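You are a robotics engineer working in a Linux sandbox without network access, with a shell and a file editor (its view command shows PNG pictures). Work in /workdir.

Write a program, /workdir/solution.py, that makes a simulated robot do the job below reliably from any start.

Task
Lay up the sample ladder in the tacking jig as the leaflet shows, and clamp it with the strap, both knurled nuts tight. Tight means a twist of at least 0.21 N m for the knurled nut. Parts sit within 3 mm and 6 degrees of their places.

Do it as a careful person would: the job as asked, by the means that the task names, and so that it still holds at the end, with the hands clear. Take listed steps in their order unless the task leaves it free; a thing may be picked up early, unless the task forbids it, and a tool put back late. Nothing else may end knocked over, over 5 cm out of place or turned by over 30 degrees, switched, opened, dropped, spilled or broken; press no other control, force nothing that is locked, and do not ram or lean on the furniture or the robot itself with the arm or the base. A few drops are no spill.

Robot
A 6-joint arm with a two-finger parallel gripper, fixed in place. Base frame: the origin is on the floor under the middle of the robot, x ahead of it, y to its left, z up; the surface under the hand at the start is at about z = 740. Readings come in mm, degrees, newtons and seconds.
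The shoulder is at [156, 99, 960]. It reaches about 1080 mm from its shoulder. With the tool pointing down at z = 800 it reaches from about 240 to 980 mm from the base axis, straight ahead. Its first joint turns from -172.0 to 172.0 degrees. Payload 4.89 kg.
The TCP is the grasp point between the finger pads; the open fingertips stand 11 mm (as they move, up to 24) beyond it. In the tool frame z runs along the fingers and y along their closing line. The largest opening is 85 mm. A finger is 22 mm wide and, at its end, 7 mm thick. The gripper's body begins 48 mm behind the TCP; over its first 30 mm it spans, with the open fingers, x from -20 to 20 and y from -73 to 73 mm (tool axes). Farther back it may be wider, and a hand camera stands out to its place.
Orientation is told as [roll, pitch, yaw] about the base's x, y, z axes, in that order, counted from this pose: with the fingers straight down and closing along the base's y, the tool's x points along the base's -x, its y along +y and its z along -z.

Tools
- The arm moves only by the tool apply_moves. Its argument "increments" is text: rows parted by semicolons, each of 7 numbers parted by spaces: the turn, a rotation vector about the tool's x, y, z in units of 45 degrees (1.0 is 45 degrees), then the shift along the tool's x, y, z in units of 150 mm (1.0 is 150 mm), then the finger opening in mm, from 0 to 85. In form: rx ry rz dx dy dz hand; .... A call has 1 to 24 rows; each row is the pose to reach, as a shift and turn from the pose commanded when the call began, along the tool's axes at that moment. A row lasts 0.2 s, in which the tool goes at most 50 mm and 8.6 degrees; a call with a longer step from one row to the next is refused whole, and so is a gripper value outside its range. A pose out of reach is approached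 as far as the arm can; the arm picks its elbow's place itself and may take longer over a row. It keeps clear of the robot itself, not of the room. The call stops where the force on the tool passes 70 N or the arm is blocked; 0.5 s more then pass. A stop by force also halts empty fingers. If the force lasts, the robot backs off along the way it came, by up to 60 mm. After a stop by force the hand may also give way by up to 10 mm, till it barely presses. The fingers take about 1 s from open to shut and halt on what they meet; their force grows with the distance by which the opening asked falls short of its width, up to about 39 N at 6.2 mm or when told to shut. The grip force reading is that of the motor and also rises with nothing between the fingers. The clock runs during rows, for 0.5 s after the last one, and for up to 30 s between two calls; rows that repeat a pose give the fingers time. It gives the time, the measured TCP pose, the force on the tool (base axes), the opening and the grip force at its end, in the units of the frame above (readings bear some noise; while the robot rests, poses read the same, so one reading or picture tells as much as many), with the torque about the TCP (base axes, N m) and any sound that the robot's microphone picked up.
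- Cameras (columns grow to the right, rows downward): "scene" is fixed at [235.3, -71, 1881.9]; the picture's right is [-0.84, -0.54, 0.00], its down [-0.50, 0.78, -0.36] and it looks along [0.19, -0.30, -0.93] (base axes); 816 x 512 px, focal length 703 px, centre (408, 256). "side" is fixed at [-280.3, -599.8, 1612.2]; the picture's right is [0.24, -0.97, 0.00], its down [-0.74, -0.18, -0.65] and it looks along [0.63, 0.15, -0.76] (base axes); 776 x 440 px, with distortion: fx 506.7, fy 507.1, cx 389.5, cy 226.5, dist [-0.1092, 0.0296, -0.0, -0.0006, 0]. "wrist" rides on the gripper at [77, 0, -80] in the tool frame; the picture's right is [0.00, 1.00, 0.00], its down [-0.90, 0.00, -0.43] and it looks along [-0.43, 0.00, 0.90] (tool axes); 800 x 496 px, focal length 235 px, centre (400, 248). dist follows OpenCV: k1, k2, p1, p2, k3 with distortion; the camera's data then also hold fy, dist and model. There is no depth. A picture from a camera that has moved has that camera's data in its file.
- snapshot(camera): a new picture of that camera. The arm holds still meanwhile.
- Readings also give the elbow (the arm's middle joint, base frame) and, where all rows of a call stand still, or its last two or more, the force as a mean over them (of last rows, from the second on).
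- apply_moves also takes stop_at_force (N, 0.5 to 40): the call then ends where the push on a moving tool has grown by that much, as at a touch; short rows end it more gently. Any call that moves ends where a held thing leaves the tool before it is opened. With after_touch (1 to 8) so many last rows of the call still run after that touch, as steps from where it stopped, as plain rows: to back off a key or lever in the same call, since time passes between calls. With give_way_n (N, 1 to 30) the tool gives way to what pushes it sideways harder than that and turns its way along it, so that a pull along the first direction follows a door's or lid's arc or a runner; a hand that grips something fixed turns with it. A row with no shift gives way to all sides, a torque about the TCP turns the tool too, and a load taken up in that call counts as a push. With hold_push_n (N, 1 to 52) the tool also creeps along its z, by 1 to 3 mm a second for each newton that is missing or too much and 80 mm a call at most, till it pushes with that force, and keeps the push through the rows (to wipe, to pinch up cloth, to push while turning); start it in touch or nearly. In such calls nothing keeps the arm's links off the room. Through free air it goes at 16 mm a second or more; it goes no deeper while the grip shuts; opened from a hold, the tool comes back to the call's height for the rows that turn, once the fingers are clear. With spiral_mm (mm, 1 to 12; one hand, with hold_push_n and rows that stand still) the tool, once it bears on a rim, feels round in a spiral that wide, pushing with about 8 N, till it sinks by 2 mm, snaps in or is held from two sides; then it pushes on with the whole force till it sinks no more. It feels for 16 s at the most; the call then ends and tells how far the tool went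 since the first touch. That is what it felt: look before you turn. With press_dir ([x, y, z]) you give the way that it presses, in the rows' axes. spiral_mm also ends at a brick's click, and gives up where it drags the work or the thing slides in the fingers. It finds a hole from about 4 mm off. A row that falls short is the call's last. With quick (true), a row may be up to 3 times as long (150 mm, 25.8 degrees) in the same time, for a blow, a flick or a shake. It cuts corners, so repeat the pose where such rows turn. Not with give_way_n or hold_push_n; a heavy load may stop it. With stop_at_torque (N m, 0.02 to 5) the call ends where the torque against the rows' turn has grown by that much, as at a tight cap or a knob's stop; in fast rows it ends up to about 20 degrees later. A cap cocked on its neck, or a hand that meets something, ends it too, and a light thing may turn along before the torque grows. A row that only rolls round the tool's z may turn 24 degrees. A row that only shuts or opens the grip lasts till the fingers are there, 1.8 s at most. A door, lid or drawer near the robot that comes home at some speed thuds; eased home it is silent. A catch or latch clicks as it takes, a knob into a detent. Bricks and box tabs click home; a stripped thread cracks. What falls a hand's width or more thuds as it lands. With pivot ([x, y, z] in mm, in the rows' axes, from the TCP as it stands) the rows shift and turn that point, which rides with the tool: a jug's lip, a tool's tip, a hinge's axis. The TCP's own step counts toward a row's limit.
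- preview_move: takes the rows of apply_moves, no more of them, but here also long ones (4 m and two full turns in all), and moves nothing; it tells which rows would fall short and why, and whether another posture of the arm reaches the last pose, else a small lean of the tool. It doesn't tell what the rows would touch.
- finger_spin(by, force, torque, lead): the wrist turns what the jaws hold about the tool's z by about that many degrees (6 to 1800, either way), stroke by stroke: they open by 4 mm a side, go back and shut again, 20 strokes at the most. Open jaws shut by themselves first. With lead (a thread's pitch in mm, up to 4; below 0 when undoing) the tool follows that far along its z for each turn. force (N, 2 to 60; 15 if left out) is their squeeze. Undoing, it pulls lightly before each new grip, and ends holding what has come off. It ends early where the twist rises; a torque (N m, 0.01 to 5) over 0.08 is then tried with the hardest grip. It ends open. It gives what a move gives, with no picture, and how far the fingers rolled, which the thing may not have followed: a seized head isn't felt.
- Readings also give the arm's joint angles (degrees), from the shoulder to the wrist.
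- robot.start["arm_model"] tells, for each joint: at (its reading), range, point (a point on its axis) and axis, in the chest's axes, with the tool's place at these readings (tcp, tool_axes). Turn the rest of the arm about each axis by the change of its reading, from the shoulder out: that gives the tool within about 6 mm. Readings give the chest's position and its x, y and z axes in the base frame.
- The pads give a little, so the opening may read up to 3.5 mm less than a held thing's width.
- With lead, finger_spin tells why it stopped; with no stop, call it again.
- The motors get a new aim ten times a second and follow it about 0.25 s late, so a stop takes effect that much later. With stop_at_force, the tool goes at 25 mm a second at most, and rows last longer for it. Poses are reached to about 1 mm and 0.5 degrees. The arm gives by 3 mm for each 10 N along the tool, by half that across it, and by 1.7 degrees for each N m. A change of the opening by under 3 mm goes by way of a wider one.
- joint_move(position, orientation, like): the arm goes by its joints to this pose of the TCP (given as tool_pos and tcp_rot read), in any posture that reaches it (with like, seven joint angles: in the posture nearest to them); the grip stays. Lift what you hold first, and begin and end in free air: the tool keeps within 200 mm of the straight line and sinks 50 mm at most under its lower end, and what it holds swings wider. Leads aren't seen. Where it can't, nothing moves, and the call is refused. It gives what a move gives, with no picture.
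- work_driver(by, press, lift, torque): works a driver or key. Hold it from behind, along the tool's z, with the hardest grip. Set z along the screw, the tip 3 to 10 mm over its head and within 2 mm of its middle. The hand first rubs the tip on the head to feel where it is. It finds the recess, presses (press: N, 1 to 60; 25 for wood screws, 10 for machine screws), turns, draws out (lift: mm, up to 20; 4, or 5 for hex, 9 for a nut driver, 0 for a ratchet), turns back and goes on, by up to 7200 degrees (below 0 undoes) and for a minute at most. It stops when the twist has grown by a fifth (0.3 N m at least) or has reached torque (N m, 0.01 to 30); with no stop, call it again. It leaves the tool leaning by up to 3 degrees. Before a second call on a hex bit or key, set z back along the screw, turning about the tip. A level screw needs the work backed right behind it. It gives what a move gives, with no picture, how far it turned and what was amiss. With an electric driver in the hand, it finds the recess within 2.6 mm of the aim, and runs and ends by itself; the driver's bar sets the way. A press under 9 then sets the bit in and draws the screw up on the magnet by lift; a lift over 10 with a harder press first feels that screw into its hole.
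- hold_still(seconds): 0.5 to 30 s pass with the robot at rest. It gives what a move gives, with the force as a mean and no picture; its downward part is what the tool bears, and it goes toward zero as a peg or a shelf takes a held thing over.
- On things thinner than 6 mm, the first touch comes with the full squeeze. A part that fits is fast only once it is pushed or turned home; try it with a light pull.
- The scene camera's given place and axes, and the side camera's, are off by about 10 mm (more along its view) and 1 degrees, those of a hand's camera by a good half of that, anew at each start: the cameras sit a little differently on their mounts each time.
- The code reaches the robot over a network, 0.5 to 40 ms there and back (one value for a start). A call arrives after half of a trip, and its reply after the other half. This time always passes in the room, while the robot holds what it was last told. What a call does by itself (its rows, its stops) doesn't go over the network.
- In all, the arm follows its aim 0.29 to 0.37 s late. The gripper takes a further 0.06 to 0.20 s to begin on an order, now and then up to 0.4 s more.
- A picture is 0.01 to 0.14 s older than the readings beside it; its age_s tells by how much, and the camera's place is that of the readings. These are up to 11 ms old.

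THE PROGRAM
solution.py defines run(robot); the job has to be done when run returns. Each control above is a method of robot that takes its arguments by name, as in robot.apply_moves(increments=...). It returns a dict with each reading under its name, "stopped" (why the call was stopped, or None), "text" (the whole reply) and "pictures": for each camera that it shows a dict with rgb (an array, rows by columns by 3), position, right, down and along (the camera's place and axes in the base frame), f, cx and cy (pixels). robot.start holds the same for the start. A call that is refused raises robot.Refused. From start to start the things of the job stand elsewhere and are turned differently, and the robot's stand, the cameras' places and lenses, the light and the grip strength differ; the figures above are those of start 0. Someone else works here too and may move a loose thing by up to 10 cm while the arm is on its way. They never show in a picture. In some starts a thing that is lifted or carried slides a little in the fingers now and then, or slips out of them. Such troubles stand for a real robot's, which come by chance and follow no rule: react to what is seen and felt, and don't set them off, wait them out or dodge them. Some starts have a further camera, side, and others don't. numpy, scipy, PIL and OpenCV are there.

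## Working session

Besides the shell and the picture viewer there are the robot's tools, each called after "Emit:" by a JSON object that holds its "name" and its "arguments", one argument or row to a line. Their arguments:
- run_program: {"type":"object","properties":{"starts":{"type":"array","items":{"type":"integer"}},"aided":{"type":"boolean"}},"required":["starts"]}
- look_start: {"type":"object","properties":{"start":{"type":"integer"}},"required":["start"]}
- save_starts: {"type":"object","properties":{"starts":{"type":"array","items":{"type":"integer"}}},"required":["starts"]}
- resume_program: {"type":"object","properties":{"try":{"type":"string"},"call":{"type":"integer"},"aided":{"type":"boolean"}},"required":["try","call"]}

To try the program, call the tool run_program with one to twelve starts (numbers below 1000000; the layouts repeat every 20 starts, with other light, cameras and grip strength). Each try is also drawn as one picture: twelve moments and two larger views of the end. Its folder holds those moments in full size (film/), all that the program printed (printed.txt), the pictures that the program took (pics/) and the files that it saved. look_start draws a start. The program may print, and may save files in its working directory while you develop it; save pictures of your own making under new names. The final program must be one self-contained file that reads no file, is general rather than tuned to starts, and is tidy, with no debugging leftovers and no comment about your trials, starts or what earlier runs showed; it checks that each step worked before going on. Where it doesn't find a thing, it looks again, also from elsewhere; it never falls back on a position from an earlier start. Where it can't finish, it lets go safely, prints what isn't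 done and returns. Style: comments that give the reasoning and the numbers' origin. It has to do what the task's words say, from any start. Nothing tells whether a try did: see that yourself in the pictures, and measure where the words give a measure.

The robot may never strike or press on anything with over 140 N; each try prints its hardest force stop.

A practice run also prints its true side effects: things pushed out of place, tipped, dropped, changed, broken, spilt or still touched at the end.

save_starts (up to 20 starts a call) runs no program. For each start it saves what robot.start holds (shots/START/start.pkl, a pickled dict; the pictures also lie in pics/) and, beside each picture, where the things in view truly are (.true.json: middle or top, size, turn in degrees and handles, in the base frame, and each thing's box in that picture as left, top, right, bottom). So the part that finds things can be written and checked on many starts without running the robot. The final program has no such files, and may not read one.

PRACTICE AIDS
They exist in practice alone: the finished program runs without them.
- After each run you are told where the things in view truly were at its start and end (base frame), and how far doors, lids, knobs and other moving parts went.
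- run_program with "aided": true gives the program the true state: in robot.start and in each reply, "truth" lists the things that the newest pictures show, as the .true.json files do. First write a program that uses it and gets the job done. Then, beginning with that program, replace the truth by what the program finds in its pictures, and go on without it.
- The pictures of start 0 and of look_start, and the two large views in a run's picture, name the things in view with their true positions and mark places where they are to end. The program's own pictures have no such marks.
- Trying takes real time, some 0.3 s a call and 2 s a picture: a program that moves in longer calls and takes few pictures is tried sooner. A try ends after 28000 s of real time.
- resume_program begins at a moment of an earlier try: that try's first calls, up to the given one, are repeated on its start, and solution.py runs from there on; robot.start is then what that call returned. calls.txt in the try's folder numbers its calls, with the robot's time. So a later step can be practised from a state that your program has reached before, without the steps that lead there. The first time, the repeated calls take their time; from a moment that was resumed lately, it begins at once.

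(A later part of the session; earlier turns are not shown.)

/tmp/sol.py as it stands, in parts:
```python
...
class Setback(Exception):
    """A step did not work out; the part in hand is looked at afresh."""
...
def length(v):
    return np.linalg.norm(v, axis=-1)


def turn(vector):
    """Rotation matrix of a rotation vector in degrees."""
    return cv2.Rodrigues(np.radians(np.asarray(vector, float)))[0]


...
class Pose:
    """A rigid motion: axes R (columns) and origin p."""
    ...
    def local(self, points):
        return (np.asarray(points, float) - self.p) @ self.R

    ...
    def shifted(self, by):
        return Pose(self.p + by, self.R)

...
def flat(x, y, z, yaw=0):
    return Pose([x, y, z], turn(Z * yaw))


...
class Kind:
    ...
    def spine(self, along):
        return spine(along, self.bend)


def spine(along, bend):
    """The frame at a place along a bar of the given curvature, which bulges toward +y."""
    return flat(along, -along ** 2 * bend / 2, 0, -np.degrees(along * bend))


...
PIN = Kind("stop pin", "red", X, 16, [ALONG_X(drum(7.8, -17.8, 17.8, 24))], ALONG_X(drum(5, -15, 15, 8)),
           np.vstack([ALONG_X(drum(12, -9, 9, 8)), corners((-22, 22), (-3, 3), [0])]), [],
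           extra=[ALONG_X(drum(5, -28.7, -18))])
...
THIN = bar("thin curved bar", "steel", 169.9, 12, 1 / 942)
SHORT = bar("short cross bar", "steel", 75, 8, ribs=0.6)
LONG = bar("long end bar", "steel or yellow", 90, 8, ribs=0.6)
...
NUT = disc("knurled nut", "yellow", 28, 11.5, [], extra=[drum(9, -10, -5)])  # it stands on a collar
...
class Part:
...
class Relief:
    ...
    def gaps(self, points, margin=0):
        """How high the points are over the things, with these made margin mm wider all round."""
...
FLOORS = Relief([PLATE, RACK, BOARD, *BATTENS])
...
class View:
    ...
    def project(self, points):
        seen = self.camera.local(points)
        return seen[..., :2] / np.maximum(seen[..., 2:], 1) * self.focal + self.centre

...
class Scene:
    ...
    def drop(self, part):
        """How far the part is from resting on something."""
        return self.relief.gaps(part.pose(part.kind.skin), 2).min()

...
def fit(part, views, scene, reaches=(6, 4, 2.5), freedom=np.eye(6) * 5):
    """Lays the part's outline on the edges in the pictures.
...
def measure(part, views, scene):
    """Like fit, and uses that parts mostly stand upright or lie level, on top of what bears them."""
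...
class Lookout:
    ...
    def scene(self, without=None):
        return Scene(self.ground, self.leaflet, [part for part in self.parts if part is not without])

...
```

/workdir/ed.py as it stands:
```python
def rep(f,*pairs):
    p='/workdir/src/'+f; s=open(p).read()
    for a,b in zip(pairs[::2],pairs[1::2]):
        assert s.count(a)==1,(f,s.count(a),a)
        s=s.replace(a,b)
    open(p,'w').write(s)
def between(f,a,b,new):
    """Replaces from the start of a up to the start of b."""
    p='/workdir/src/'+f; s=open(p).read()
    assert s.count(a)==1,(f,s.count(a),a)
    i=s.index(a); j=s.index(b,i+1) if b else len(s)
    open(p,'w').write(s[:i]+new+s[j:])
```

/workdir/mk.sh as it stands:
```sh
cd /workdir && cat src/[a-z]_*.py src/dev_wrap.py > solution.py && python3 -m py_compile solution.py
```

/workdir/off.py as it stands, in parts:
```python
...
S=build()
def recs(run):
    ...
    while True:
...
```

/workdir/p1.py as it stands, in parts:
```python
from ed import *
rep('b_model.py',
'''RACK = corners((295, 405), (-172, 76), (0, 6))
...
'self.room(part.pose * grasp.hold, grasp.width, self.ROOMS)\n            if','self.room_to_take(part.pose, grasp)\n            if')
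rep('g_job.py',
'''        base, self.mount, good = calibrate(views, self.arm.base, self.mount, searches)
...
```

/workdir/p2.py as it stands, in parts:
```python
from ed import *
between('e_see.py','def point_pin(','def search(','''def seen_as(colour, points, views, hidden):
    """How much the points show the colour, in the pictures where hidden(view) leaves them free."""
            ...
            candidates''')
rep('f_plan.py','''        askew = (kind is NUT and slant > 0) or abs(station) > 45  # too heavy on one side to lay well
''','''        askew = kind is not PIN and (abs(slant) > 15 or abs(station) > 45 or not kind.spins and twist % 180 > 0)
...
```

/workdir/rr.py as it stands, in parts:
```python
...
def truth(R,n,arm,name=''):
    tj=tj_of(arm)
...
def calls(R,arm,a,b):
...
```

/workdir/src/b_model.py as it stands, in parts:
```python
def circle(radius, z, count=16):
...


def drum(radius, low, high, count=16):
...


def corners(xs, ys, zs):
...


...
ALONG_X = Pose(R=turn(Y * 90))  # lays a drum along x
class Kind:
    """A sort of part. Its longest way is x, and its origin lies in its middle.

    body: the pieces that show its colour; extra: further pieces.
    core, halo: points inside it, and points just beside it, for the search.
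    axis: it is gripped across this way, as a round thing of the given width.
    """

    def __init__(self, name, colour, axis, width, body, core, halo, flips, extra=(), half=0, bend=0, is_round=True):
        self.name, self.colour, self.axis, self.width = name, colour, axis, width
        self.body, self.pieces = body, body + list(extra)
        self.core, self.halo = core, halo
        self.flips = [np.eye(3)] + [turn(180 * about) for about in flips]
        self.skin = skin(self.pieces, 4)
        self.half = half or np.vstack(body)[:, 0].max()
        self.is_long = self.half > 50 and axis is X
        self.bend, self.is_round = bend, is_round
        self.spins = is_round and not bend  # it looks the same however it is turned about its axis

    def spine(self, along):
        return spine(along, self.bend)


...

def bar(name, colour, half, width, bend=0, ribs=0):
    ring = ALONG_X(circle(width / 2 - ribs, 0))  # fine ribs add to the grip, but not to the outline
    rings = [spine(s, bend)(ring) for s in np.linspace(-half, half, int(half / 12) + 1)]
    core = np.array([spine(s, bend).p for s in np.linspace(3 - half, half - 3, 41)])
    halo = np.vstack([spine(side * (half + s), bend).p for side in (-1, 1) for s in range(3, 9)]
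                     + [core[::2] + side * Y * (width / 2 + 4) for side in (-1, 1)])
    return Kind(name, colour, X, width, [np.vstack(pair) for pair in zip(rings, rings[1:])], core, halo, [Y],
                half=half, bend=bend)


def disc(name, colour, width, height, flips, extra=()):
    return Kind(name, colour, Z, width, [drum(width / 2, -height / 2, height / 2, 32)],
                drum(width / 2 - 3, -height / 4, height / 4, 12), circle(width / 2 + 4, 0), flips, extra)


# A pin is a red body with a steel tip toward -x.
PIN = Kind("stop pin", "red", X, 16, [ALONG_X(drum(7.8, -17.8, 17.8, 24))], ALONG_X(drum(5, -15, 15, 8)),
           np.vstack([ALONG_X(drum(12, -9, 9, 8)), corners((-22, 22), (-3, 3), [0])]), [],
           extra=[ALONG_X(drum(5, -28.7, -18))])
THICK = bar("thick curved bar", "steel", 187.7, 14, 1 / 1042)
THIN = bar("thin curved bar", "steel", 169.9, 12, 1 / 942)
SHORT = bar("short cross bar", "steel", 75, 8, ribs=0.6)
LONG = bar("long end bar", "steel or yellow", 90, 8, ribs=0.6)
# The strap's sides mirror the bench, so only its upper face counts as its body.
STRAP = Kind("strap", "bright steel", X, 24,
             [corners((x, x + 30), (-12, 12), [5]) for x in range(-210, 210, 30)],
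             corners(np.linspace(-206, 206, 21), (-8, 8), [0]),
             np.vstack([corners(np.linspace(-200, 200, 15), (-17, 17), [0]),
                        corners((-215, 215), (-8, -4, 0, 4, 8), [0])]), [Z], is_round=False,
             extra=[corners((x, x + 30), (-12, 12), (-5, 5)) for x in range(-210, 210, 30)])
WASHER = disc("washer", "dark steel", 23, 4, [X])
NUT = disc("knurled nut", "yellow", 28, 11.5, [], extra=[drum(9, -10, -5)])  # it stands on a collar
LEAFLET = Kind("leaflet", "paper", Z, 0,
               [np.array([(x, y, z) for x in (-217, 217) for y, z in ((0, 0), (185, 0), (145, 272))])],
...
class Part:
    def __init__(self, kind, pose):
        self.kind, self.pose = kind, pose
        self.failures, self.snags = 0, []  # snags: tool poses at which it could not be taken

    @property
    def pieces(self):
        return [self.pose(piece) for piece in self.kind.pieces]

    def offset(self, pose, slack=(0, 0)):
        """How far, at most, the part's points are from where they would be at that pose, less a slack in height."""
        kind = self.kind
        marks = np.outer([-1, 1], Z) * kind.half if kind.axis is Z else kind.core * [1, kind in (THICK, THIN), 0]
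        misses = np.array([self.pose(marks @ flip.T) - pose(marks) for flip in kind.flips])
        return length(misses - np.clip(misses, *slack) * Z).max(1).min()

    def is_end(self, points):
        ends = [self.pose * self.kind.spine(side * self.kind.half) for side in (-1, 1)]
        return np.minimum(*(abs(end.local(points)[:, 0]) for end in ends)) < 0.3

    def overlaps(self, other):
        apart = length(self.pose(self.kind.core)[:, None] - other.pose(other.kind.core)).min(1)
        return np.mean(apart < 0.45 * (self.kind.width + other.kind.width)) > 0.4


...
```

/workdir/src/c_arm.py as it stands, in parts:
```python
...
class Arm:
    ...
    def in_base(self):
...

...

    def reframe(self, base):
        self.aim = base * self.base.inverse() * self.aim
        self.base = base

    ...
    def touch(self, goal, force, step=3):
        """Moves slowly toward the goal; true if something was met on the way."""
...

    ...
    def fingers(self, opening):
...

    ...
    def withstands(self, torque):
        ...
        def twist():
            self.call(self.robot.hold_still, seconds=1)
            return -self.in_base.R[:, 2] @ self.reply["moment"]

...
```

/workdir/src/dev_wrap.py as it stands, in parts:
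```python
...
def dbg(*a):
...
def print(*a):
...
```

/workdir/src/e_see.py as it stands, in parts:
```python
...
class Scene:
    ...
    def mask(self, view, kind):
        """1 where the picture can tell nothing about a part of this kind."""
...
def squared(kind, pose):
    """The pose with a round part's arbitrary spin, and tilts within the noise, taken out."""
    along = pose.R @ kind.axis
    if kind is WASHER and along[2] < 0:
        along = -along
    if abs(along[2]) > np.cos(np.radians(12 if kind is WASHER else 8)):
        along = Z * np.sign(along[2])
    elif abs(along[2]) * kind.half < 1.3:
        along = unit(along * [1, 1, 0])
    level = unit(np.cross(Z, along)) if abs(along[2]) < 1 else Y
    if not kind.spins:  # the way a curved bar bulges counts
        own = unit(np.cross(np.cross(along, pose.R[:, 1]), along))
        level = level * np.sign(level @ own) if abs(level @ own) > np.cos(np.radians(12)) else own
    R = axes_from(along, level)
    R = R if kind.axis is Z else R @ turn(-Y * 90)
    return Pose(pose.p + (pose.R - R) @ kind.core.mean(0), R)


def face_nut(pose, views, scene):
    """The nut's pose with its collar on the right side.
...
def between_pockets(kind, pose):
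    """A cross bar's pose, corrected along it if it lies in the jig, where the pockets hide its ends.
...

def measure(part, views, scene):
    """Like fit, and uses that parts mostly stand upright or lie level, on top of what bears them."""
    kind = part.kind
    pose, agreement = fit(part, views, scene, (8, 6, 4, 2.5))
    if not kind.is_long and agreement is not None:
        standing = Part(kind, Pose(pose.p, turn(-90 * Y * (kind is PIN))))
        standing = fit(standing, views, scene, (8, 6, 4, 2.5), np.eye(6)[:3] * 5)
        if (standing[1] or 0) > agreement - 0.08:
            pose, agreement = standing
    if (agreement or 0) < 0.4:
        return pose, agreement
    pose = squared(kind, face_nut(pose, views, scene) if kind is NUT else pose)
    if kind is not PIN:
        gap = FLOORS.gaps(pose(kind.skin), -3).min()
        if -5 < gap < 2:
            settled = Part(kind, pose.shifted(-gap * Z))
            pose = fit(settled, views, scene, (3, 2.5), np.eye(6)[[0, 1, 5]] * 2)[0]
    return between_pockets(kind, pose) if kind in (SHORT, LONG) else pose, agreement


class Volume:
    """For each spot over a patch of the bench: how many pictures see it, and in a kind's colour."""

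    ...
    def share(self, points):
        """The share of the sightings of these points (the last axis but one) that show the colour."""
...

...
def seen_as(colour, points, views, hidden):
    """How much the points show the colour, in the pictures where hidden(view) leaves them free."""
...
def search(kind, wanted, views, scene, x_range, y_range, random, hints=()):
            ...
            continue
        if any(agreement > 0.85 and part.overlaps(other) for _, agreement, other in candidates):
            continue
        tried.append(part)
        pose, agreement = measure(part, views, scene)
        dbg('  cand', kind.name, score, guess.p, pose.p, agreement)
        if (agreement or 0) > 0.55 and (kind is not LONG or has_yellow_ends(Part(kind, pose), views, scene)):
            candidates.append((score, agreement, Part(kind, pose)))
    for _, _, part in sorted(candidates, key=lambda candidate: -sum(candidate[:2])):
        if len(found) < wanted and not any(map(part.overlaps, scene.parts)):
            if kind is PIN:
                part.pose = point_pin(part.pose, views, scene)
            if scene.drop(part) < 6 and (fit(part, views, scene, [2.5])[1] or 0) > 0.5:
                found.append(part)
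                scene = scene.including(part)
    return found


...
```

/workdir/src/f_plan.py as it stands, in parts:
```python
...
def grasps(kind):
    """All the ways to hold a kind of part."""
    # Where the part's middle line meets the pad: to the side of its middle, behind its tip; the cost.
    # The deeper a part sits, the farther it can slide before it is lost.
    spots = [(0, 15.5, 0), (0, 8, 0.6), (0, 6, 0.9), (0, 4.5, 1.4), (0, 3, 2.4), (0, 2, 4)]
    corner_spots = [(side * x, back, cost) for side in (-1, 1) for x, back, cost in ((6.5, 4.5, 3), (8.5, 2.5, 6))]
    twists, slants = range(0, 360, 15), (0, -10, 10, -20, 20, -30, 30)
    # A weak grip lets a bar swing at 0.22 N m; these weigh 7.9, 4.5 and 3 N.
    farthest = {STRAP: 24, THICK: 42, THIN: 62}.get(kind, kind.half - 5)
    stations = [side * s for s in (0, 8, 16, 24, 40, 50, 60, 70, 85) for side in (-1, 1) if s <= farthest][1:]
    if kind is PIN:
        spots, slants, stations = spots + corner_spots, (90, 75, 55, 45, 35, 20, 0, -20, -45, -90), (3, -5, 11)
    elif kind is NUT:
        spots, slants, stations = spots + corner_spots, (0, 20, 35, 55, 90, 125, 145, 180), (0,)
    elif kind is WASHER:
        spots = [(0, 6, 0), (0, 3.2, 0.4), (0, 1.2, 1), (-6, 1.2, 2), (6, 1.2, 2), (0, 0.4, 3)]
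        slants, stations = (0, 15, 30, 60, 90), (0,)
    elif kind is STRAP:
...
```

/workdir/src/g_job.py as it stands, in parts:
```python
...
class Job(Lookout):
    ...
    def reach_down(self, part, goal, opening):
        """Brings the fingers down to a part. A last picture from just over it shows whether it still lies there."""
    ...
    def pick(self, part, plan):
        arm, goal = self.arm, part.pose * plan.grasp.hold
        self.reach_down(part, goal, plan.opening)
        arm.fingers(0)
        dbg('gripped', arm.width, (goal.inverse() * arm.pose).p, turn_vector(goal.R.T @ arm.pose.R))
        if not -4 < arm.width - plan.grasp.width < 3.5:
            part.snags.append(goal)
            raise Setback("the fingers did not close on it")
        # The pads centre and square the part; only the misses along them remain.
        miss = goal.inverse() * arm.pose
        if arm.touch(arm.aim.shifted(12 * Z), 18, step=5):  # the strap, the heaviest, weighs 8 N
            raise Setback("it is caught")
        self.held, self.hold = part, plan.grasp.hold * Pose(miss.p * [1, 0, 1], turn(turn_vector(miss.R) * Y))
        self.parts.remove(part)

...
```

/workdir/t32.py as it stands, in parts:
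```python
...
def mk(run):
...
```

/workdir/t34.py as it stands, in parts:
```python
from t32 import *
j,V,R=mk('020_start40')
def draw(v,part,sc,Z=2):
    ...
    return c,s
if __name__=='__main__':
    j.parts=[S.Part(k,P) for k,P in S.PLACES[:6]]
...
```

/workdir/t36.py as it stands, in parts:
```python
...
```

```bash
cd /workdir && python3 - <<'E'
from t36 import *
j,V,R=mk('022_start62'); arm=j.arm
for n in (189,195,196,197,198,199,205,206,207,219): print(n,truth(R,n,arm,'thin'),R[n][2].get('moment'),R[n][2].get('gripper_force'))
calls(R,arm,205,209)
print(R[196][2]['text'])
cv2.imwrite('/tmp/a.png',V[191].rgb[...,::-1])
E
grep -n "thin" runs/019_start2/log.txt | head -8 | cut -c1-160
```

```text
189 [('thin curved bar', array([-222.9,  -17.9,   21. ]), 106.0, 11)] None None
195 [('thin curved bar', array([-221.5,  -17.9,   21. ]), 106.0, 12)] [0.04, 0.01, 0.07] 20.1
196 [('thin curved bar', array([-217.9,  -15.8,   21. ]), 104.0, 15)] [0.12, 0.19, 0.01] 20.8
197 [('thin curved bar', array([-196. ,   -3.7,   54. ]), 111.0, 17)] [0.31, 0.02, 0.76] 21.1
198 [('thin curved bar', array([-195.3,   -5.9,   58. ]), 110.0, 18)] [0.43, 0.11, 0.87] 20.8
199 [('thin curved bar', array([-213. ,  -17.9,   28. ]), 107.0, 9)] [-0.31, 0.31, -2.45] 20.9
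205 [('thin curved bar', array([-215.8,  -16.5,   26. ]), 106.0, 7)] [-0.18, 0.05, -1.13] 20.9
206 [('thin curved bar', array([-215.8,  -16.5,   26. ]), 106.0, 7)] [-0.27, -0.08, -1.2] 7.3
207 [('thin curved bar', array([-215.8,  -20.7,   38. ]), 106.0, 12)] [-0.05, 0.39, -0.97] 8.3
219 [('thin curved bar', array([-246.9,  -54.7,   14. ]), 126.0, 134)] None None
205 apply_ 15 {'stop_at_force': 2.5} 331 [-178.4 -145.    51.2] 166 [5.7 0.3] w 47.2 F [-0.4, -4.4, -2.0] stopped in row 5: the force on the tool changed by as much as was asked; the commanded pos
206 apply_ 1  333 [-178.3 -145.    50.8] 166 [5.8 0.4] w 46.6 F [-4.0, -2.5, 0.0] 
207 apply_ 2  334 [-178.2 -148.1   72.3] 167 [4.8 0.1] w 47.3 F [-0.9, -2.0, -3.2] 
208 apply_ 3  335 [-180.1 -148.9  116.3] 168 [5.3 0.9] w 42.8 F [-0.3, 0.2, -0.9] stopped in row 3: the held thing left the tool; the commanded pose is now the measured one
209 apply_ 1  337 [-180.1 -148.9  116.5] 168 [5.3 0.9] w 43.6 F [0.8, -0.4, 0.0] 
time_s: 315.5
tool_pos: [489.4, -175.9, 786.7]
tcp_rot: [-13.6, 1.1, -21.5]
ft_force: [0.2, 0.0, -1.9]
moment: [0.12, 0.19, 0.01]
grip_width: 12.2
gripper_force: 20.8
joint angles: [-31.8, 21.0, 0.0, 128.4, 150.7, 103.6, -10.6]
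elbow: [192.0, -74.6, 1356.5]
joints allow a turn about the tool's z of: [180.0, -160.0]
chest position: [0.2, 0.1, 960.1]
chest axes: [[1.0, 0.0, 0.0], [0.0, 1.0, 0.0], [0.0, 0.0, 1.0]]
33:55   cand thin curved bar 0.91 [-228.6  -20.7   21.3] [-228.7  -19.4   20.8] 0.93
34:55   cand thin curved bar 0.39 [-154.5 -192.7   28.2] [-165.9 -195.6   15.4] 0.54
35:55   cand thin curved bar 0.38 [-182.1 -130.4   27.4] [-187.1 -136.1   17.6] 0.54
36:55 found thin curved bar [array([-228.7,  -19.4,   20.8])] missing 0
155:181 ==== place 5 thin curved bar attempt 1 t 293.3
156:181 plan thin curved bar [-228.7  -19.4   20.8] False 7.36 ((0, -16, 0, 0), 0, 6) 30 24 [-276.   48.   24.] [(107, 1), (91, 0)]
157:189 confirm thin curved bar [-228.7  -19.4   20.8] [-229.6  -19.9   16.8] [-1.  -0.3 -0.2] 0.94
158:189 plan thin curved bar [-229.6  -19.9   16.8] False 8.75 ((0, -16, 0, 0), 0, 3) 30 24 [-276.   48.   24.] [(107, 0), (91, 0)]
```

View /tmp/a.png

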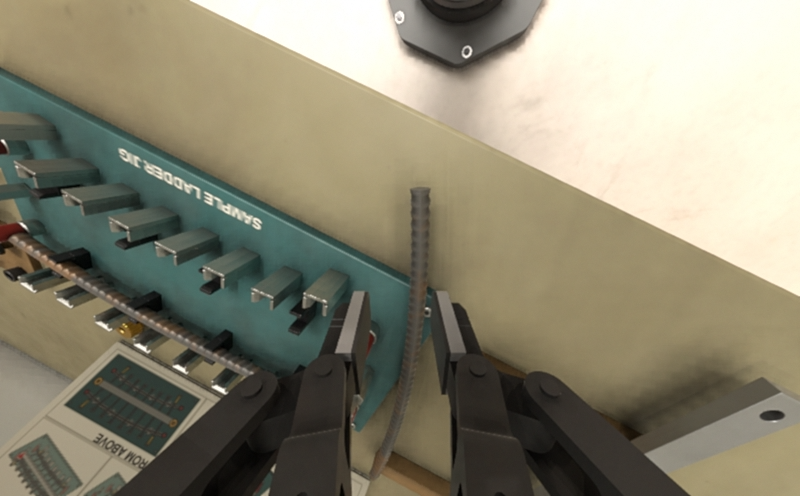

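```bash
cd /workdir && grep -n -E "^5[0-9] .*(thin|thick|strap)" runs/022_start62/log.txt | cut -c1-160; sed -n 1,40p t13.py; cat > t37.py <<'E'
from rr import *
import re
np.set_printoptions(suppress=True,precision=2)
W={'strap':7.9,'thick':4.5,'thin':3}
out=[]
for run in sorted(os.listdir('runs')):
    if run<'016' or run.startswith('018'): continue
    R=recs(run); tj,_=jig(run); name=None
    for l in open(f'runs/{run}/log.txt'):
        w=l.split()
        if w[1]=='plan': name=w[2]
        if w[1]=='gripped' and name in W:
            n=int(w[0]); a,b=R[n-1][2],R[n+1][2]
            t=[t for t in b.get('truth',[]) if name in t['name']]
            if not t or b['stopped']: continue
            lever=(np.array(t[0]['centre'])-b['tool_pos'])/1000
            dm=np.array(b['moment'])-a['moment']; ex=np.cross(lever,[0,0,-W[name]])
            out.append((S.length((dm-ex)[:2]),S.length(dm[:2]),S.length(ex),b['ft_force'][2]-a['ft_force'][2]+W[name],run,n,name))
out.sort(reverse=True)
for o in out[:8]: print(np.array(o[:4]),o[4:])
print(len(out),np.median([o[0] for o in out]),np.std([o[3] for o in out]))
E
python3 t37.py
```

```text
25:56   cand strap 0.67 [-405.6   39.5   25.1] [-403.6   40.    23. ] 0.87
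26:56 found strap [array([-403.6,   40. ,   23. ])] missing 0
27:56   cand thick curved bar 0.91 [-355.1   41.2   27. ] [-355.7   40.    25. ] 0.9
28:56   cand thick curved bar 0.87 [-222.7  -40.4   21.7] [-224.   -37.6   16.5] 0.25
29:56   cand thick curved bar 0.86 [-229.1  -21.7   21.7] [-228.9  -21.3   16.8] 0.25
30:56   cand thick curved bar 0.86 [-230.9  -14.    21.7] [-231.5  -12.8   16.9] 0.25
31:56   cand thick curved bar 0.85 [-233.3   -5.1   22.1] [-234.2   -2.7   17.2] 0.25
32:56 found thick curved bar [array([-355.7,   40. ,   25. ])] missing 0
33:56   cand thin curved bar 0.94 [-228.4  -22.    21.8] [-228.6  -18.9   20.9] 0.75
34:56   cand thin curved bar 0.86 [-225.7  -33.4   20.9] [-225.5  -34.4   17.5] 0.25
35:56   cand thin curved bar 0.85 [-230.5  -21.2   19.9] [-228.6  -18.9   20.9] 0.75
36:56   cand thin curved bar 0.83 [-222.8  -44.7   21.6] [-223.1  -41.9   17.4] 0.25
37:56   cand thin curved bar 0.52 [-166.4 -180.9   18.8] [-168.7 -189.1   20.3] 0.39
38:56   cand thin curved bar 0.5 [-191.  -139.2   14.2] [-186.2 -137.3   18. ] 0.65
39:56   cand thin curved bar 0.5 [-166.2 -170.    27.9] [-171.1 -177.    16.9] 0.32
40:56   cand thin curved bar 0.47 [-267.   140.1   31.3] [-263.   146.5   23.9] 0.49
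41:56   cand thin curved bar 0.43 [-180.3 -133.2   28.7] [-184.9 -139.8   18.3] 0.6
42:56   cand thin curved bar 0.37 [-210.7 -115.4    8.3] [-196.6 -113.1   17.8] 0.6
43:56 found thin curved bar [array([-186.2, -137.3,   18. ])] missing 0
from off import *
import time,sys
rnd=np.random.default_rng(0)
ground=S.Relief(S.WOOD+S.FITTINGS+[S.PLATE]+S.WALL)
half=sys.argv.pop() if sys.argv[-1] in "01" else None
if half: RUNS=RUNS[int(half)::2]
verbose=len(sys.argv)>1
if verbose: S.dbg=lambda *a:print(*[round(float(x),2) if isinstance(x,(float,np.floating)) else x for x in a])
for r in sys.argv[1:] or RUNS:
    views,T,arm=load(r); tint=S.bench_tint(views[:7])
    for v in views: v.bench_tint=tint
    views=views[1:]
    t=time.time(); lf=S.find_leaflet(views,S.Scene(ground,[],[]),rnd); parts=[]; out=''
    for kind,n,key in((S.PIN,4,'pin'),(S.STRAP,1,'strap'),(S.THICK,1,'thick'),(S.THIN,1,'thin'),(S.LONG,2,'long'),(S.SHORT,6,'short'),(S.NUT,2,'nut'),(S.WASHER,2,'washer')):
        f=S.search(kind,n,views,S.Scene(ground,lf.pieces,parts),S.BENCH_X,S.BENCH_Y,rnd); parts=parts+f
        c=(kind.skin.min(0)+kind.skin.max(0))/2
        E=[min([S.length(p.pose(c)-x[1]) for p in f]+[99]) for x in T if key in x[0]]
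        out+=' %s %d%s %.1f'%(key,len(f),'!!' if len(f)<n else '',max(E+[0]))
        if key=='nut': out+=str([(round(p.pose.p[2],1).item(),round(p.pose.R[2,2],1).item()) for p in f])
    print(r,out,round(time.time()-t,1))
    pickle.dump([(p.kind.name,p.pose.p,p.pose.R) for p in parts+[lf]],open(f'runs/{r}/parts.pkl','wb'))Traceback (most recent call last):
  File "/workdir/t37.py", line 8, in <module>
    R=recs(run); tj,_=jig(run); name=None
                      ^^^
NameError: name 'jig' is not defined
```

```bash
cd /workdir && sed -i 's/tj,_=jig(run); //' t37.py && python3 t37.py; cat > t38.py <<'E'
from t34 import *
j,V,R=mk('022_start62')
j.parts=[S.Part(S.STRAP,S.flat(-403.6,40,23,90)),S.Part(S.THICK,S.flat(-355.7,40,25,90))]
vs=[V[k] for k in V if 6<k<=56]; sc=j.scene()
P=S.flat(-228.4,-22,21.8,106)
for i in range(2):
    pose,a=S.measure(S.Part(S.THIN,P),vs,sc); p=S.Part(S.THIN,pose)
    raw,a2=S.fit(S.Part(S.THIN,P),vs,sc,(8,6,4,2.5))
    print(pose.p,pose.R[2],a,'raw',raw.p,raw.R[2],'drop',sc.drop(p),S.FLOORS.gaps(pose(S.THIN.skin),-3).min(),S.fit(p,vs,sc,[2.5])[1])
    P=P*S.Pose(R=S.turn(S.X*-11))
ims=[]
for end in (-1,1):
    e=pose(S.THIN.spine(end*S.THIN.half).p); row=[]
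    for v in sorted(vs,key=lambda v:S.length(v.camera.p-e))[:6]:
        a,b=draw(v,p,sc,4); c=np.int32(v.project(e)*4)
        row.append(cv2.warpAffine(a,np.array([[1,0,130-c[0]],[0,1,130-c[1]]],float),(260,260)))
    ims.append(np.hstack(row))
cv2.imwrite('/tmp/a.png',np.vstack(ims)[...,::-1])
E
sed -i "s/^j,V,R=mk('020_start40')$//; s/^if __name__=='__main__':/if __name__=='__main__':\n    j,V,R=mk('020_start40')/" t34.py; python3 t38.py
```

```text
[0.15 0.22 0.36 1.1 ] ('022_start62', 195, 'thin')
[ 0.11  0.14  0.03 -1.5 ] ('016_start6', 262, 'thin')
[ 0.1   0.22  0.12 -0.7 ] ('022_start62', 233, 'thin')
[ 0.1   0.06  0.04 -2.6 ] ('020_start4', 164, 'thick')
[0.08 0.08 0.04 0.4 ] ('019_start2', 164, 'thick')
[0.08 0.1  0.03 0.3 ] ('021_start46', 275, 'thin')
[ 0.08  0.05  0.04 -0.7 ] ('021_start46', 212, 'thick')
[ 0.08  0.06  0.02 -1.  ] ('022_start70', 223, 'thin')
89 0.036954296096665236 2.358842055211447
[-228.6  -18.7   20.9] [ 0. -0.  1.] 0.9070825211176088 raw [-229.8  -20.    17.8] [ 0.  -0.2  1. ] drop -0.25039225994306236 0.4640843762886462 0.5
[-228.6  -18.8   20.9] [0. 0. 1.] 0.9083820662768031 raw [-229.8  -20.    17.7] [ 0.  -0.2  1. ] drop -0.2525352723499594 0.46414673855506194 0.5
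```

View /tmp/a.png

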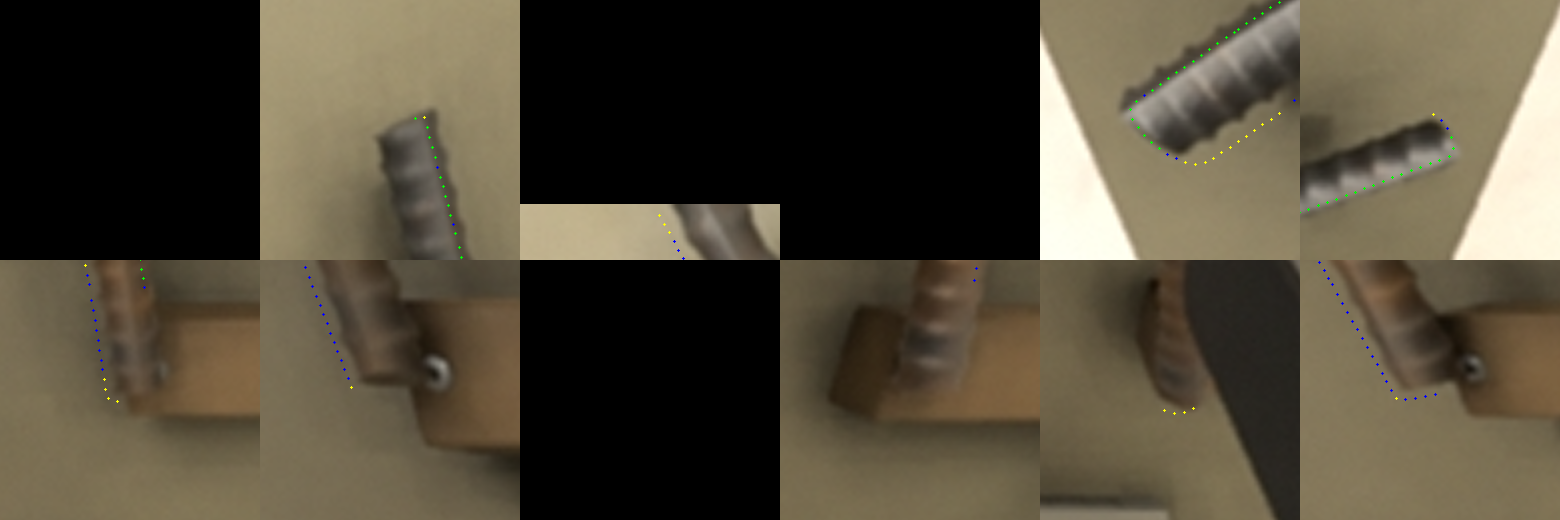

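```bash
cd /workdir && python3 - <<'E'
from ed import *
rep('e_see.py',
'''    if (agreement or 0) < 0.4:
        return pose, agreement
    pose = squared(kind, face_nut(pose, views, scene) if kind is NUT else pose)
    if kind is not PIN:
        gap = FLOORS.gaps(pose(kind.skin), -3).min()
        if -5 < gap < 2:
            settled = Part(kind, pose.shifted(-gap * Z))
            pose = fit(settled, views, scene, (3, 2.5), np.eye(6)[[0, 1, 5]] * 2)[0]
    return between_pockets(kind, pose) if kind in (SHORT, LONG) else pose, agreement
''','''    if (agreement or 0) < 0.4:
        return pose, agreement
    if kind.is_long and runs_on(Part(kind, pose), views, scene):
        return pose, 0
    neat = squared(kind, face_nut(pose, views, scene) if kind is NUT else pose)
    gap = FLOORS.gaps(neat(kind.skin), -3).min()
    if kind is not PIN and -5 < gap < 2:
        neat, still = fit(Part(kind, neat.shifted(-gap * Z)), views, scene, (3, 2.5), np.eye(6)[[0, 1, 5]] * 2)
        dbg('  settle', kind.name, agreement, still, pose.R[2], gap)
        if kind.bend and (still or 0) < agreement - 0.2:  # it really is tilted
            return pose, agreement
    return between_pockets(kind, neat) if kind in (SHORT, LONG) else neat, agreement
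''',
'''def measure(part, views, scene):''','''def runs_on(part, views, scene):
    """Whether a long part's colour goes on beyond one of its ends, so that it can't lie just there."""
    kind = part.kind
    beyond = [part.pose([kind.spine(side * (kind.half + s)).p for s in range(10, 50, 4)]) for side in (-1, 1)]
    return any(seen_as(kind.colour, points, views, lambda view: scene.mask(view, kind)) > 0.6 for points in beyond)


def measure(part, views, scene):''',
'''    for _, _, part in sorted(candidates, key=lambda candidate: -sum(candidate[:2])):
        if len(found) < wanted and not any(map(part.overlaps, scene.parts)):
''','''    ranking = [part for _, _, part in sorted(candidates, key=lambda candidate: -sum(candidate[:2]))]
    for rank, part in enumerate(ranking):
        if len(found) < wanted and not any(map(part.overlaps, scene.parts + ranking[:rank])):
''')
E
sh mk.sh; cat > t39.py <<'E'
"""Replays each confirm of curved bars/strap/cross bars: raw roll, settle agreement, runs-on share."""
from t32 import *
np.set_printoptions(suppress=True,precision=2,linewidth=200)
KEY={'thick':S.THICK,'thin':S.THIN,'strap':S.STRAP}
for run in sys.argv[1:]:
    j,V,R=mk(run); arm=j.arm; seen=set()
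    for l in open(f'runs/{run}/log.txt'):
        w=l.split()
        if w[1]=='confirm' and w[2] in ('thick','thin'):
            n=int(w[0]); kind=KEY[w[2]]; p=np.array([float(x) for x in re.findall(r'\[([^\]]*)\]',l)[1].split()])
            if abs(p[0])<20: continue
            t=truth(R,n,arm,w[2])
            if not t: continue
            t=t[0]; vs=[V[k] for k in V if k<=n][-4:]; best=None
            j.parts=[S.Part(S.STRAP,S.flat(*x[1],x[2])) for x in truth(R,n,arm,'strap')]; sc=j.scene()
            P=S.flat(*p,t[2]); P=min((P,P*S.flat(0,0,0,180)),key=lambda P:P.local(t[1])[1])
            out=[]; S.dbg=lambda *a:out.append(a)
            pose,a=S.measure(S.Part(kind,P),vs,sc)
            b=[S.seen_as(kind.colour,pose([kind.spine(side*(kind.half+s)).p for s in range(10,50,4)]),vs,lambda v:sc.mask(v,kind)) for side in (-1,1)]
            print(run,n,w[2],'tilt',t[3],out and (np.array(out[-1][2:4],float),out[-1][4],round(float(out[-1][5]),1)),np.array(b))
E
(python3 t39.py 022_start62 020_start40 021_start43 021_start48 017_start9 > /tmp/o1 &  python3 t39.py 019_start13 019_start16 019_start2 022_start77 021_start46 017_start7 > /tmp/o2; wait); cat /tmp/o1 /tmp/o2
```

```text
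022_start62 159 thick tilt 0 (array([0.92, 0.8 ]), array([0.  , 0.08, 1.  ]), -1.2) [0. 0.]
022_start62 189 thin tilt 11 [] [0.09 0.  ]
022_start62 227 thin tilt 134 (array([0.49, 0.46]), array([-0.  ,  0.07,  1.  ]), -2.6) [0. 0.]
022_start62 249 thin tilt 180 (array([0.91, 0.8 ]), array([-0.  , -0.01,  1.  ]), -2.1) [0. 0.]
022_start62 257 thin tilt 180 (array([0.89, 0.73]), array([-0.  ,  0.01,  1.  ]), -2.5) [0. 0.]
020_start40 163 thick tilt 0 (array([0.84, 0.71]), array([0.  , 0.09, 1.  ]), -1.9) [0. 0.]
020_start40 193 thin tilt 0 (array([0.89, 0.58]), array([0.  , 0.01, 1.  ]), -2.3) [0. 0.]
021_start43 159 thick tilt 0 (array([0.86, 0.7 ]), array([-0.  ,  0.14,  0.99]), -1.9) [0. 0.]
021_start48 156 thick tilt 0 (array([0.83, 0.7 ]), array([-0.  , -0.03,  1.  ]), -2.5) [0. 0.]
021_start48 186 thin tilt 46 (array([0.91, 0.8 ]), array([0.01, 0.72, 0.7 ]), -1.2) [0. 0.]
021_start48 208 thin tilt 0 (array([0.97, 0.73]), array([0.  , 0.01, 1.  ]), -2.0) [0. 0.]
021_start48 216 thin tilt 0 (array([0.97, 0.79]), array([ 0.  , -0.01,  1.  ]), -1.8) [0. 0.]
017_start9 160 thick tilt 0 (array([0.79, 0.64]), array([-0.  ,  0.01,  1.  ]), -2.5) [0. 0.]
017_start9 190 thin tilt 0 (array([0.92, 0.71]), array([0.  , 0.06, 1.  ]), -2.9) [0. 0.]
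017_start9 212 thin tilt 0 (array([0.9 , 0.65]), array([0.01, 0.03, 1.  ]), -3.0) [0. 0.]
017_start9 220 thin tilt 0 (array([0.91, 0.68]), array([0.  , 0.04, 1.  ]), -2.6) [0. 0.]
019_start13 171 thick tilt 0 (array([0.96, 0.76]), array([-0.  ,  0.04,  1.  ]), -1.9) [0. 0.]
019_start13 194 thick tilt 0 (array([0.98, 0.8 ]), array([-0.  ,  0.04,  1.  ]), -1.9) [0. 0.]
019_start13 202 thick tilt 0 (array([0.98, 0.84]), array([-0.  ,  0.04,  1.  ]), -1.7) [0. 0.]
019_start13 270 thin tilt 0 (array([0.9 , 0.75]), array([0., 0., 1.]), -2.1) [0. 0.]
019_start16 164 thick tilt 0 (array([0.94, 0.8 ]), array([0.  , 0.11, 0.99]), -1.1) [0. 0.]
019_start16 194 thin tilt 47 (array([0.65, 0.71]), array([-0.09, -0.65,  0.75]), -2.0) [0. 0.]
019_start16 217 thin tilt 0 (array([0.95, 0.66]), array([0.  , 0.04, 1.  ]), -2.1) [0. 0.]
019_start16 225 thin tilt 0 (array([0.95, 0.7 ]), array([0.  , 0.06, 1.  ]), -1.8) [0. 0.]
019_start2 159 thick tilt 0 (array([0.84, 0.73]), array([-0.  ,  0.05,  1.  ]), -2.4) [0. 0.]
019_start2 189 thin tilt 11 [] [0. 0.]
019_start2 211 thin tilt 0 (array([0.84, 0.74]), array([0.  , 0.02, 1.  ]), -2.4) [0. 0.]
019_start2 219 thin tilt 0 (array([0.85, 0.67]), array([-0.  ,  0.03,  1.  ]), -2.6) [0. 0.]
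022_start77 157 thick tilt 0 (array([0.86, 0.75]), array([0.  , 0.03, 1.  ]), -1.4) [0. 0.]
022_start77 187 thin tilt 37 (array([0.95, 0.86]), array([-0.02,  0.57,  0.82]), -0.9) [0. 0.]
022_start77 209 thin tilt 0 (array([0.96, 0.68]), array([0.  , 0.01, 1.  ]), -2.0) [0. 0.]
022_start77 217 thin tilt 0 (array([0.96, 0.76]), array([0.  , 0.01, 1.  ]), -1.7) [0. 0.]
021_start46 207 thick tilt 0 (array([0.91, 0.73]), array([-0.  ,  0.03,  1.  ]), -2.0) [0. 0.]
021_start46 238 thin tilt 0 (array([0.92, 0.81]), array([-0.  ,  0.04,  1.  ]), -1.5) [0. 0.]
021_start46 268 thin tilt 0 (array([0.91, 0.74]), array([-0.  , -0.1 ,  0.99]), -2.2) [0. 0.]
021_start46 291 thin tilt 0 (array([0.85, 0.65]), array([0.  , 0.03, 1.  ]), -3.0) [0. 0.]
021_start46 299 thin tilt 0 (array([0.89, 0.66]), array([0.  , 0.04, 1.  ]), -2.7) [0. 0.]
017_start7 158 thick tilt 0 (array([0.97, 0.86]), array([-0.  ,  0.03,  1.  ]), -1.2) [0. 0.]
017_start7 199 thin tilt 0 (array([0.98, 0.85]), array([0.01, 0.03, 1.  ]), -1.4) [0. 0.]
```

```bash
cd /workdir && python3 - <<'E'
from ed import *
rep('b_model.py','14, 1 / 1042)','14, 0.8, 1 / 1042)','12, 1 / 942)','12, 0.8, 1 / 942)','75, 8, ribs=0.6','75, 8, 0.6','90, 8, ribs=0.6','90, 8, 0.6','width, bend=0, ribs=0','width, ribs, bend=0')
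E
sh mk.sh
cat > t40.py <<'E'
from t32 import *
np.set_printoptions(suppress=True,precision=2,linewidth=200)
j,V,R=mk('022_start62')
j.parts=[S.Part(S.STRAP,S.flat(-403.6,40,23,90)),S.Part(S.THICK,S.flat(-355.7,40,25,90))]
vs=[V[k] for k in V if 6<k<=56]; sc=j.scene()
old=S.seen_as
def sa(*a): r=old(*a); print('  beyond %.2f'%r,end=''); return r
S.seen_as=sa
for P in (S.flat(-186.2,-137.3,18,114),S.flat(-196.6,-113.1,18,112),S.flat(-229,-20,18,106)):
    pose,a=S.measure(S.Part(S.THIN,P),vs,sc); print(pose.p,pose.R[2],a)
E
python3 t40.py; (python3 t39.py  020_start40 021_start43 021_start48 017_start9 > /tmp/o1 &  python3 t39.py  019_start16  022_start77 017_start7 > /tmp/o2; wait); cat /tmp/o1 /tmp/o2 | sed 's/array//g'
```

```text
  beyond 0.00  beyond 0.85[-187.47 -137.12   18.11] [-0.01 -0.17  0.98] 0
  beyond 0.00  beyond 0.83[-197.46 -113.45   17.99] [-0.   -0.19  0.98] 0
  beyond 0.00  beyond 0.00      settle thin curved bar 0.95 0.87 [ 0.02 -0.19  0.98] -0.2
[-229.5   -20.37   20.04] [0.02 0.   1.  ] 0.9538361508452535
020_start40 163 thick tilt 0 (([0.95, 0.91]), ([0.  , 0.09, 1.  ]), 1.0) [0. 0.]
020_start40 193 thin tilt 0 (([0.93, 0.88]), ([0., 0., 1.]), 0.8) [0. 0.]
021_start43 159 thick tilt 0 (([0.96, 0.88]), ([-0.  ,  0.07,  1.  ]), 1.2) [0. 0.]
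021_start48 156 thick tilt 0 (([0.97, 0.94]), ([-0.,  0.,  1.]), 0.7) [0. 0.]
021_start48 186 thin tilt 46 (([0.94, 0.66]), ([0.01, 0.72, 0.7 ]), 1.9) [0. 0.]
021_start48 208 thin tilt 0 (([0.97, 0.88]), ([ 0.  , -0.01,  1.  ]), 1.1) [0. 0.]
021_start48 216 thin tilt 0 (([0.98, 0.88]), ([ 0.  , -0.03,  1.  ]), 1.2) [0. 0.]
017_start9 160 thick tilt 0 (([0.97, 0.94]), ([-0.  ,  0.05,  1.  ]), 0.7) [0. 0.]
017_start9 190 thin tilt 0 (([0.95, 0.94]), ([-0.  ,  0.05,  1.  ]), 0.7) [0. 0.]
017_start9 212 thin tilt 0 (([0.92, 0.96]), ([0.  , 0.06, 1.  ]), 0.3) [0. 0.]
017_start9 220 thin tilt 0 (([0.98, 0.95]), ([0.  , 0.03, 1.  ]), 0.7) [0. 0.]
019_start16 164 thick tilt 0 (([0.96, 0.8 ]), ([0.  , 0.09, 1.  ]), 1.7) [0. 0.]
019_start16 194 thin tilt 47 [] [0. 0.]
019_start16 217 thin tilt 0 (([0.98, 0.92]), ([-0.  ,  0.02,  1.  ]), 0.9) [0. 0.]
019_start16 225 thin tilt 0 (([0.97, 0.92]), ([-0.  ,  0.03,  1.  ]), 1.1) [0. 0.]
022_start77 157 thick tilt 0 (([0.95, 0.89]), ([-0.  ,  0.07,  1.  ]), 1.5) [0. 0.]
022_start77 187 thin tilt 37 (([0.97, 0.71]), ([-0.02,  0.58,  0.81]), 1.6) [0. 0.]
022_start77 209 thin tilt 0 (([0.97, 0.89]), ([ 0.  , -0.01,  1.  ]), 0.8) [0. 0.]
022_start77 217 thin tilt 0 (([0.98, 0.83]), ([0., 0., 1.]), 1.1) [0. 0.]
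017_start7 158 thick tilt 0 (([0.99, 0.92]), ([-0.,  0.,  1.]), 0.9) [0. 0.]
017_start7 199 thin tilt 0 (([0.99, 0.95]), ([ 0., -0.,  1.]), 0.7) [0. 0.]
```

```bash
cd /workdir && python3 - <<'E'
from ed import *
rep('b_model.py',
'body: the pieces that show its colour; extra: further pieces.','pieces: its solid; body: as much of that as shows its colour.',
'def __init__(self, name, colour, axis, width, body, core, halo, flips, extra=(), half=0, bend=0, is_round=True):',
'def __init__(self, name, colour, axis, width, body, core, halo, flips, pieces=None, half=0, bend=0, is_round=True):',
'self.body, self.pieces = body, body + list(extra)','self.body, self.pieces = body, pieces or body',
'''    ring = ALONG_X(circle(width / 2 - ribs, 0))  # fine ribs add to the grip, but not to the outline
    rings = [spine(s, bend)(ring) for s in np.linspace(-half, half, int(half / 12) + 1)]
''','''    def rod(radius):
        rings = [spine(s, bend)(ALONG_X(circle(radius, 0))) for s in np.linspace(-half, half, int(half / 12) + 1)]
        return [np.vstack(pair) for pair in zip(rings, rings[1:])]

''',
'''    return Kind(name, colour, X, width, [np.vstack(pair) for pair in zip(rings, rings[1:])], core, halo, [Y],
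                half=half, bend=bend)''','''    # The fine ribs add to the width that is gripped, but not to the outline that is seen.
    return Kind(name, colour, X, width, rod(width / 2 - ribs), core, halo, [Y], rod(width / 2), half, bend)''',
'''    return Kind(name, colour, Z, width, [drum(width / 2, -height / 2, height / 2, 32)],
                drum(width / 2 - 3, -height / 4, height / 4, 12), circle(width / 2 + 4, 0), flips, extra)''',
'''    body, core = drum(width / 2, -height / 2, height / 2, 32), drum(width / 2 - 3, -height / 4, height / 4, 12)
    return Kind(name, colour, Z, width, [body], core, circle(width / 2 + 4, 0), flips, [body, *extra])''',
'''PIN = Kind("stop pin", "red", X, 16, [ALONG_X(drum(7.8, -17.8, 17.8, 24))], ALONG_X(drum(5, -15, 15, 8)),
           np.vstack([ALONG_X(drum(12, -9, 9, 8)), corners((-22, 22), (-3, 3), [0])]), [],
           extra=[ALONG_X(drum(5, -28.7, -18))])''','''PIN_PIECES = [ALONG_X(drum(7.8, -17.8, 17.8, 24)), ALONG_X(drum(5, -28.7, -18))]
PIN = Kind("stop pin", "red", X, 16, PIN_PIECES[:1], ALONG_X(drum(5, -15, 15, 8)),
           np.vstack([ALONG_X(drum(12, -9, 9, 8)), corners((-22, 22), (-3, 3), [0])]), [], PIN_PIECES)''',
'extra=[corners((x, x + 30), (-12, 12), (-5, 5))','pieces=[corners((x, x + 30), (-12, 12), (-5, 5))',
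'''LEAFLET = Kind(''','''WEIGHTS = {STRAP: 7.9, THICK: 4.5, THIN: 3.0}  # N, by the force sensor; the other parts weigh under 1 N
LEAFLET = Kind(''')
rep('e_see.py','''> np.cos(np.radians(12)) else own''','''> np.cos(np.radians(9)) else own''',
'''        neat, still = fit(Part(kind, neat.shifted(-gap * Z)), views, scene, (3, 2.5), np.eye(6)[[0, 1, 5]] * 2)
        dbg('  settle', kind.name, agreement, still, pose.R[2], gap)
        if kind.bend and (still or 0) < agreement - 0.2:  # it really is tilted
            return pose, agreement
''','''        pose = fit(Part(kind, pose.shifted(-gap * Z)), views, scene, (3, 2.5), np.eye(6)[[0, 1, 5]] * 2)[0]
''','neat = squared(','pose = squared(','FLOORS.gaps(neat(','FLOORS.gaps(pose(','between_pockets(kind, neat) if kind in (SHORT, LONG) else neat','between_pockets(kind, pose) if kind in (SHORT, LONG) else pose')
rep('f_plan.py','''    # A weak grip lets a bar swing at 0.22 N m; these weigh 7.9, 4.5 and 3 N.
    farthest = {STRAP: 24, THICK: 42, THIN: 62}.get(kind, kind.half - 5)
''','''    farthest = min(190 / WEIGHTS.get(kind, 1), kind.half - 5)  # a weak grip lets a bar swing at 220 N mm
''')
rep('c_arm.py','''    def reframe(self''','''    @property
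    def moment(self):
        return self.base.R @ self.reply["moment"]

    def reframe(self''','''return -self.in_base.R[:, 2] @ self.reply["moment"]''','''return -self.pose.R[:, 2] @ self.moment''')
rep('g_job.py','''        self.reach_down(part, goal, plan.opening)
        arm.fingers(0)
''','''        self.reach_down(part, goal, plan.opening)
        expected = arm.moment + np.cross(part.pose.p - goal.p, -Z) * WEIGHTS.get(part.kind, 0) / 1000
        arm.fingers(0)
''','''        if arm.touch(arm.aim.shifted(12 * Z), 18, step=5):  # the strap, the heaviest, weighs 8 N
            raise Setback("it is caught")
''','''        caught = arm.touch(arm.aim.shifted(12 * Z), 18, step=5)
        dbg('balance', caught, length((arm.moment - expected)[:2]))
        if caught or length((arm.moment - expected)[:2]) > 0.17:  # N m; readings scatter by up to 0.11
            arm.touch(goal, 7, step=5)
            part.snags.append(goal)
            raise Setback("it is caught, or does not balance")
''')
E
sh mk.sh; (python3 t13.py 0 > /tmp/o1 & python3 t13.py 1 > /tmp/o2; wait); cat /tmp/o1 /tmp/o2
```

```text
005_start23  pin 4 0.9 strap 1 0.6 thick 1 0.4 thin 1 0.5 long 2 0.9 short 6 1.2 nut 2 0.0[(10.0, 1.0), (10.0, 1.0)] washer 2 0.7 26.4
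006_start1  pin 4 0.7 strap 1 0.1 thick 1 0.6 thin 1 0.4 long 2 1.0 short 6 1.3 nut 2 0.0[(10.0, 1.0), (10.0, 1.0)] washer 2 0.8 24.5
006_start3  pin 4 0.9 strap 1 0.5 thick 1 0.6 thin 1 0.7 long 2 0.6 short 6 0.9 nut 2 0.0[(10.0, 1.0), (10.0, 1.0)] washer 2 0.7 24.6
006_start7  pin 4 0.6 strap 1 0.9 thick 1 0.6 thin 1 0.2 long 2 0.7 short 6 0.9 nut 2 0.0[(10.0, 1.0), (10.0, 1.0)] washer 2 0.7 23.5
006_start9  pin 4 0.9 strap 1 0.2 thick 1 0.5 thin 1 0.9 long 2 1.1 short 6 1.1 nut 2 0.0[(10.0, 1.0), (10.0, 1.0)] washer 2 1.0 24.3
006_start16  pin 4 0.8 strap 1 0.1 thick 1 0.4 thin 1 0.9 long 2 0.6 short 6 0.6 nut 2 0.0[(10.0, 1.0), (10.0, 1.0)] washer 2 0.9 22.8
006_start18  pin 4 1.2 strap 1 0.5 thick 1 0.6 thin 1 0.7 long 2 1.2 short 6 0.8 nut 2 0.0[(10.0, 1.0), (10.0, 1.0)] washer 2 1.0 17.5
005_start26  pin 4 1.4 strap 1 0.6 thick 1 0.8 thin 1 0.7 long 2 1.4 short 6 1.1 nut 2 0.0[(10.0, 1.0), (10.0, 1.0)] washer 2 0.6 28.7
006_start2  pin 4 0.9 strap 1 0.4 thick 1 0.4 thin 1 0.9 long 2 1.1 short 6 1.0 nut 2 0.0[(10.0, 1.0), (10.0, 1.0)] washer 2 1.0 20.9
006_start5  pin 4 1.3 strap 1 1.0 thick 1 0.7 thin 1 0.1 long 2 1.1 short 6 0.8 nut 2 0.0[(10.0, 1.0), (10.0, 1.0)] washer 2 0.8 21.1
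006_start8  pin 4 0.8 strap 1 0.3 thick 1 0.3 thin 1 1.1 long 2 1.3 short 6 1.0 nut 2 0.0[(10.0, 1.0), (10.0, 1.0)] washer 2 0.8 20.5
006_start12  pin 4 1.1 strap 1 0.7 thick 1 0.3 thin 1 0.5 long 2 0.5 short 6 1.4 nut 2 0.0[(10.0, 1.0), (10.0, 1.0)] washer 2 1.3 22.2
006_start17  pin 4 0.9 strap 1 0.2 thick 1 0.5 thin 1 0.9 long 2 0.9 short 6 1.1 nut 2 0.0[(10.0, 1.0), (10.0, 1.0)] washer 2 0.3 20.8
006_start19  pin 4 1.0 strap 1 1.1 thick 1 0.6 thin 1 1.4 long 2 0.7 short 6 0.5 nut 2 0.0[(10.0, 1.0), (10.0, 1.0)] washer 2 1.1 21.1
```

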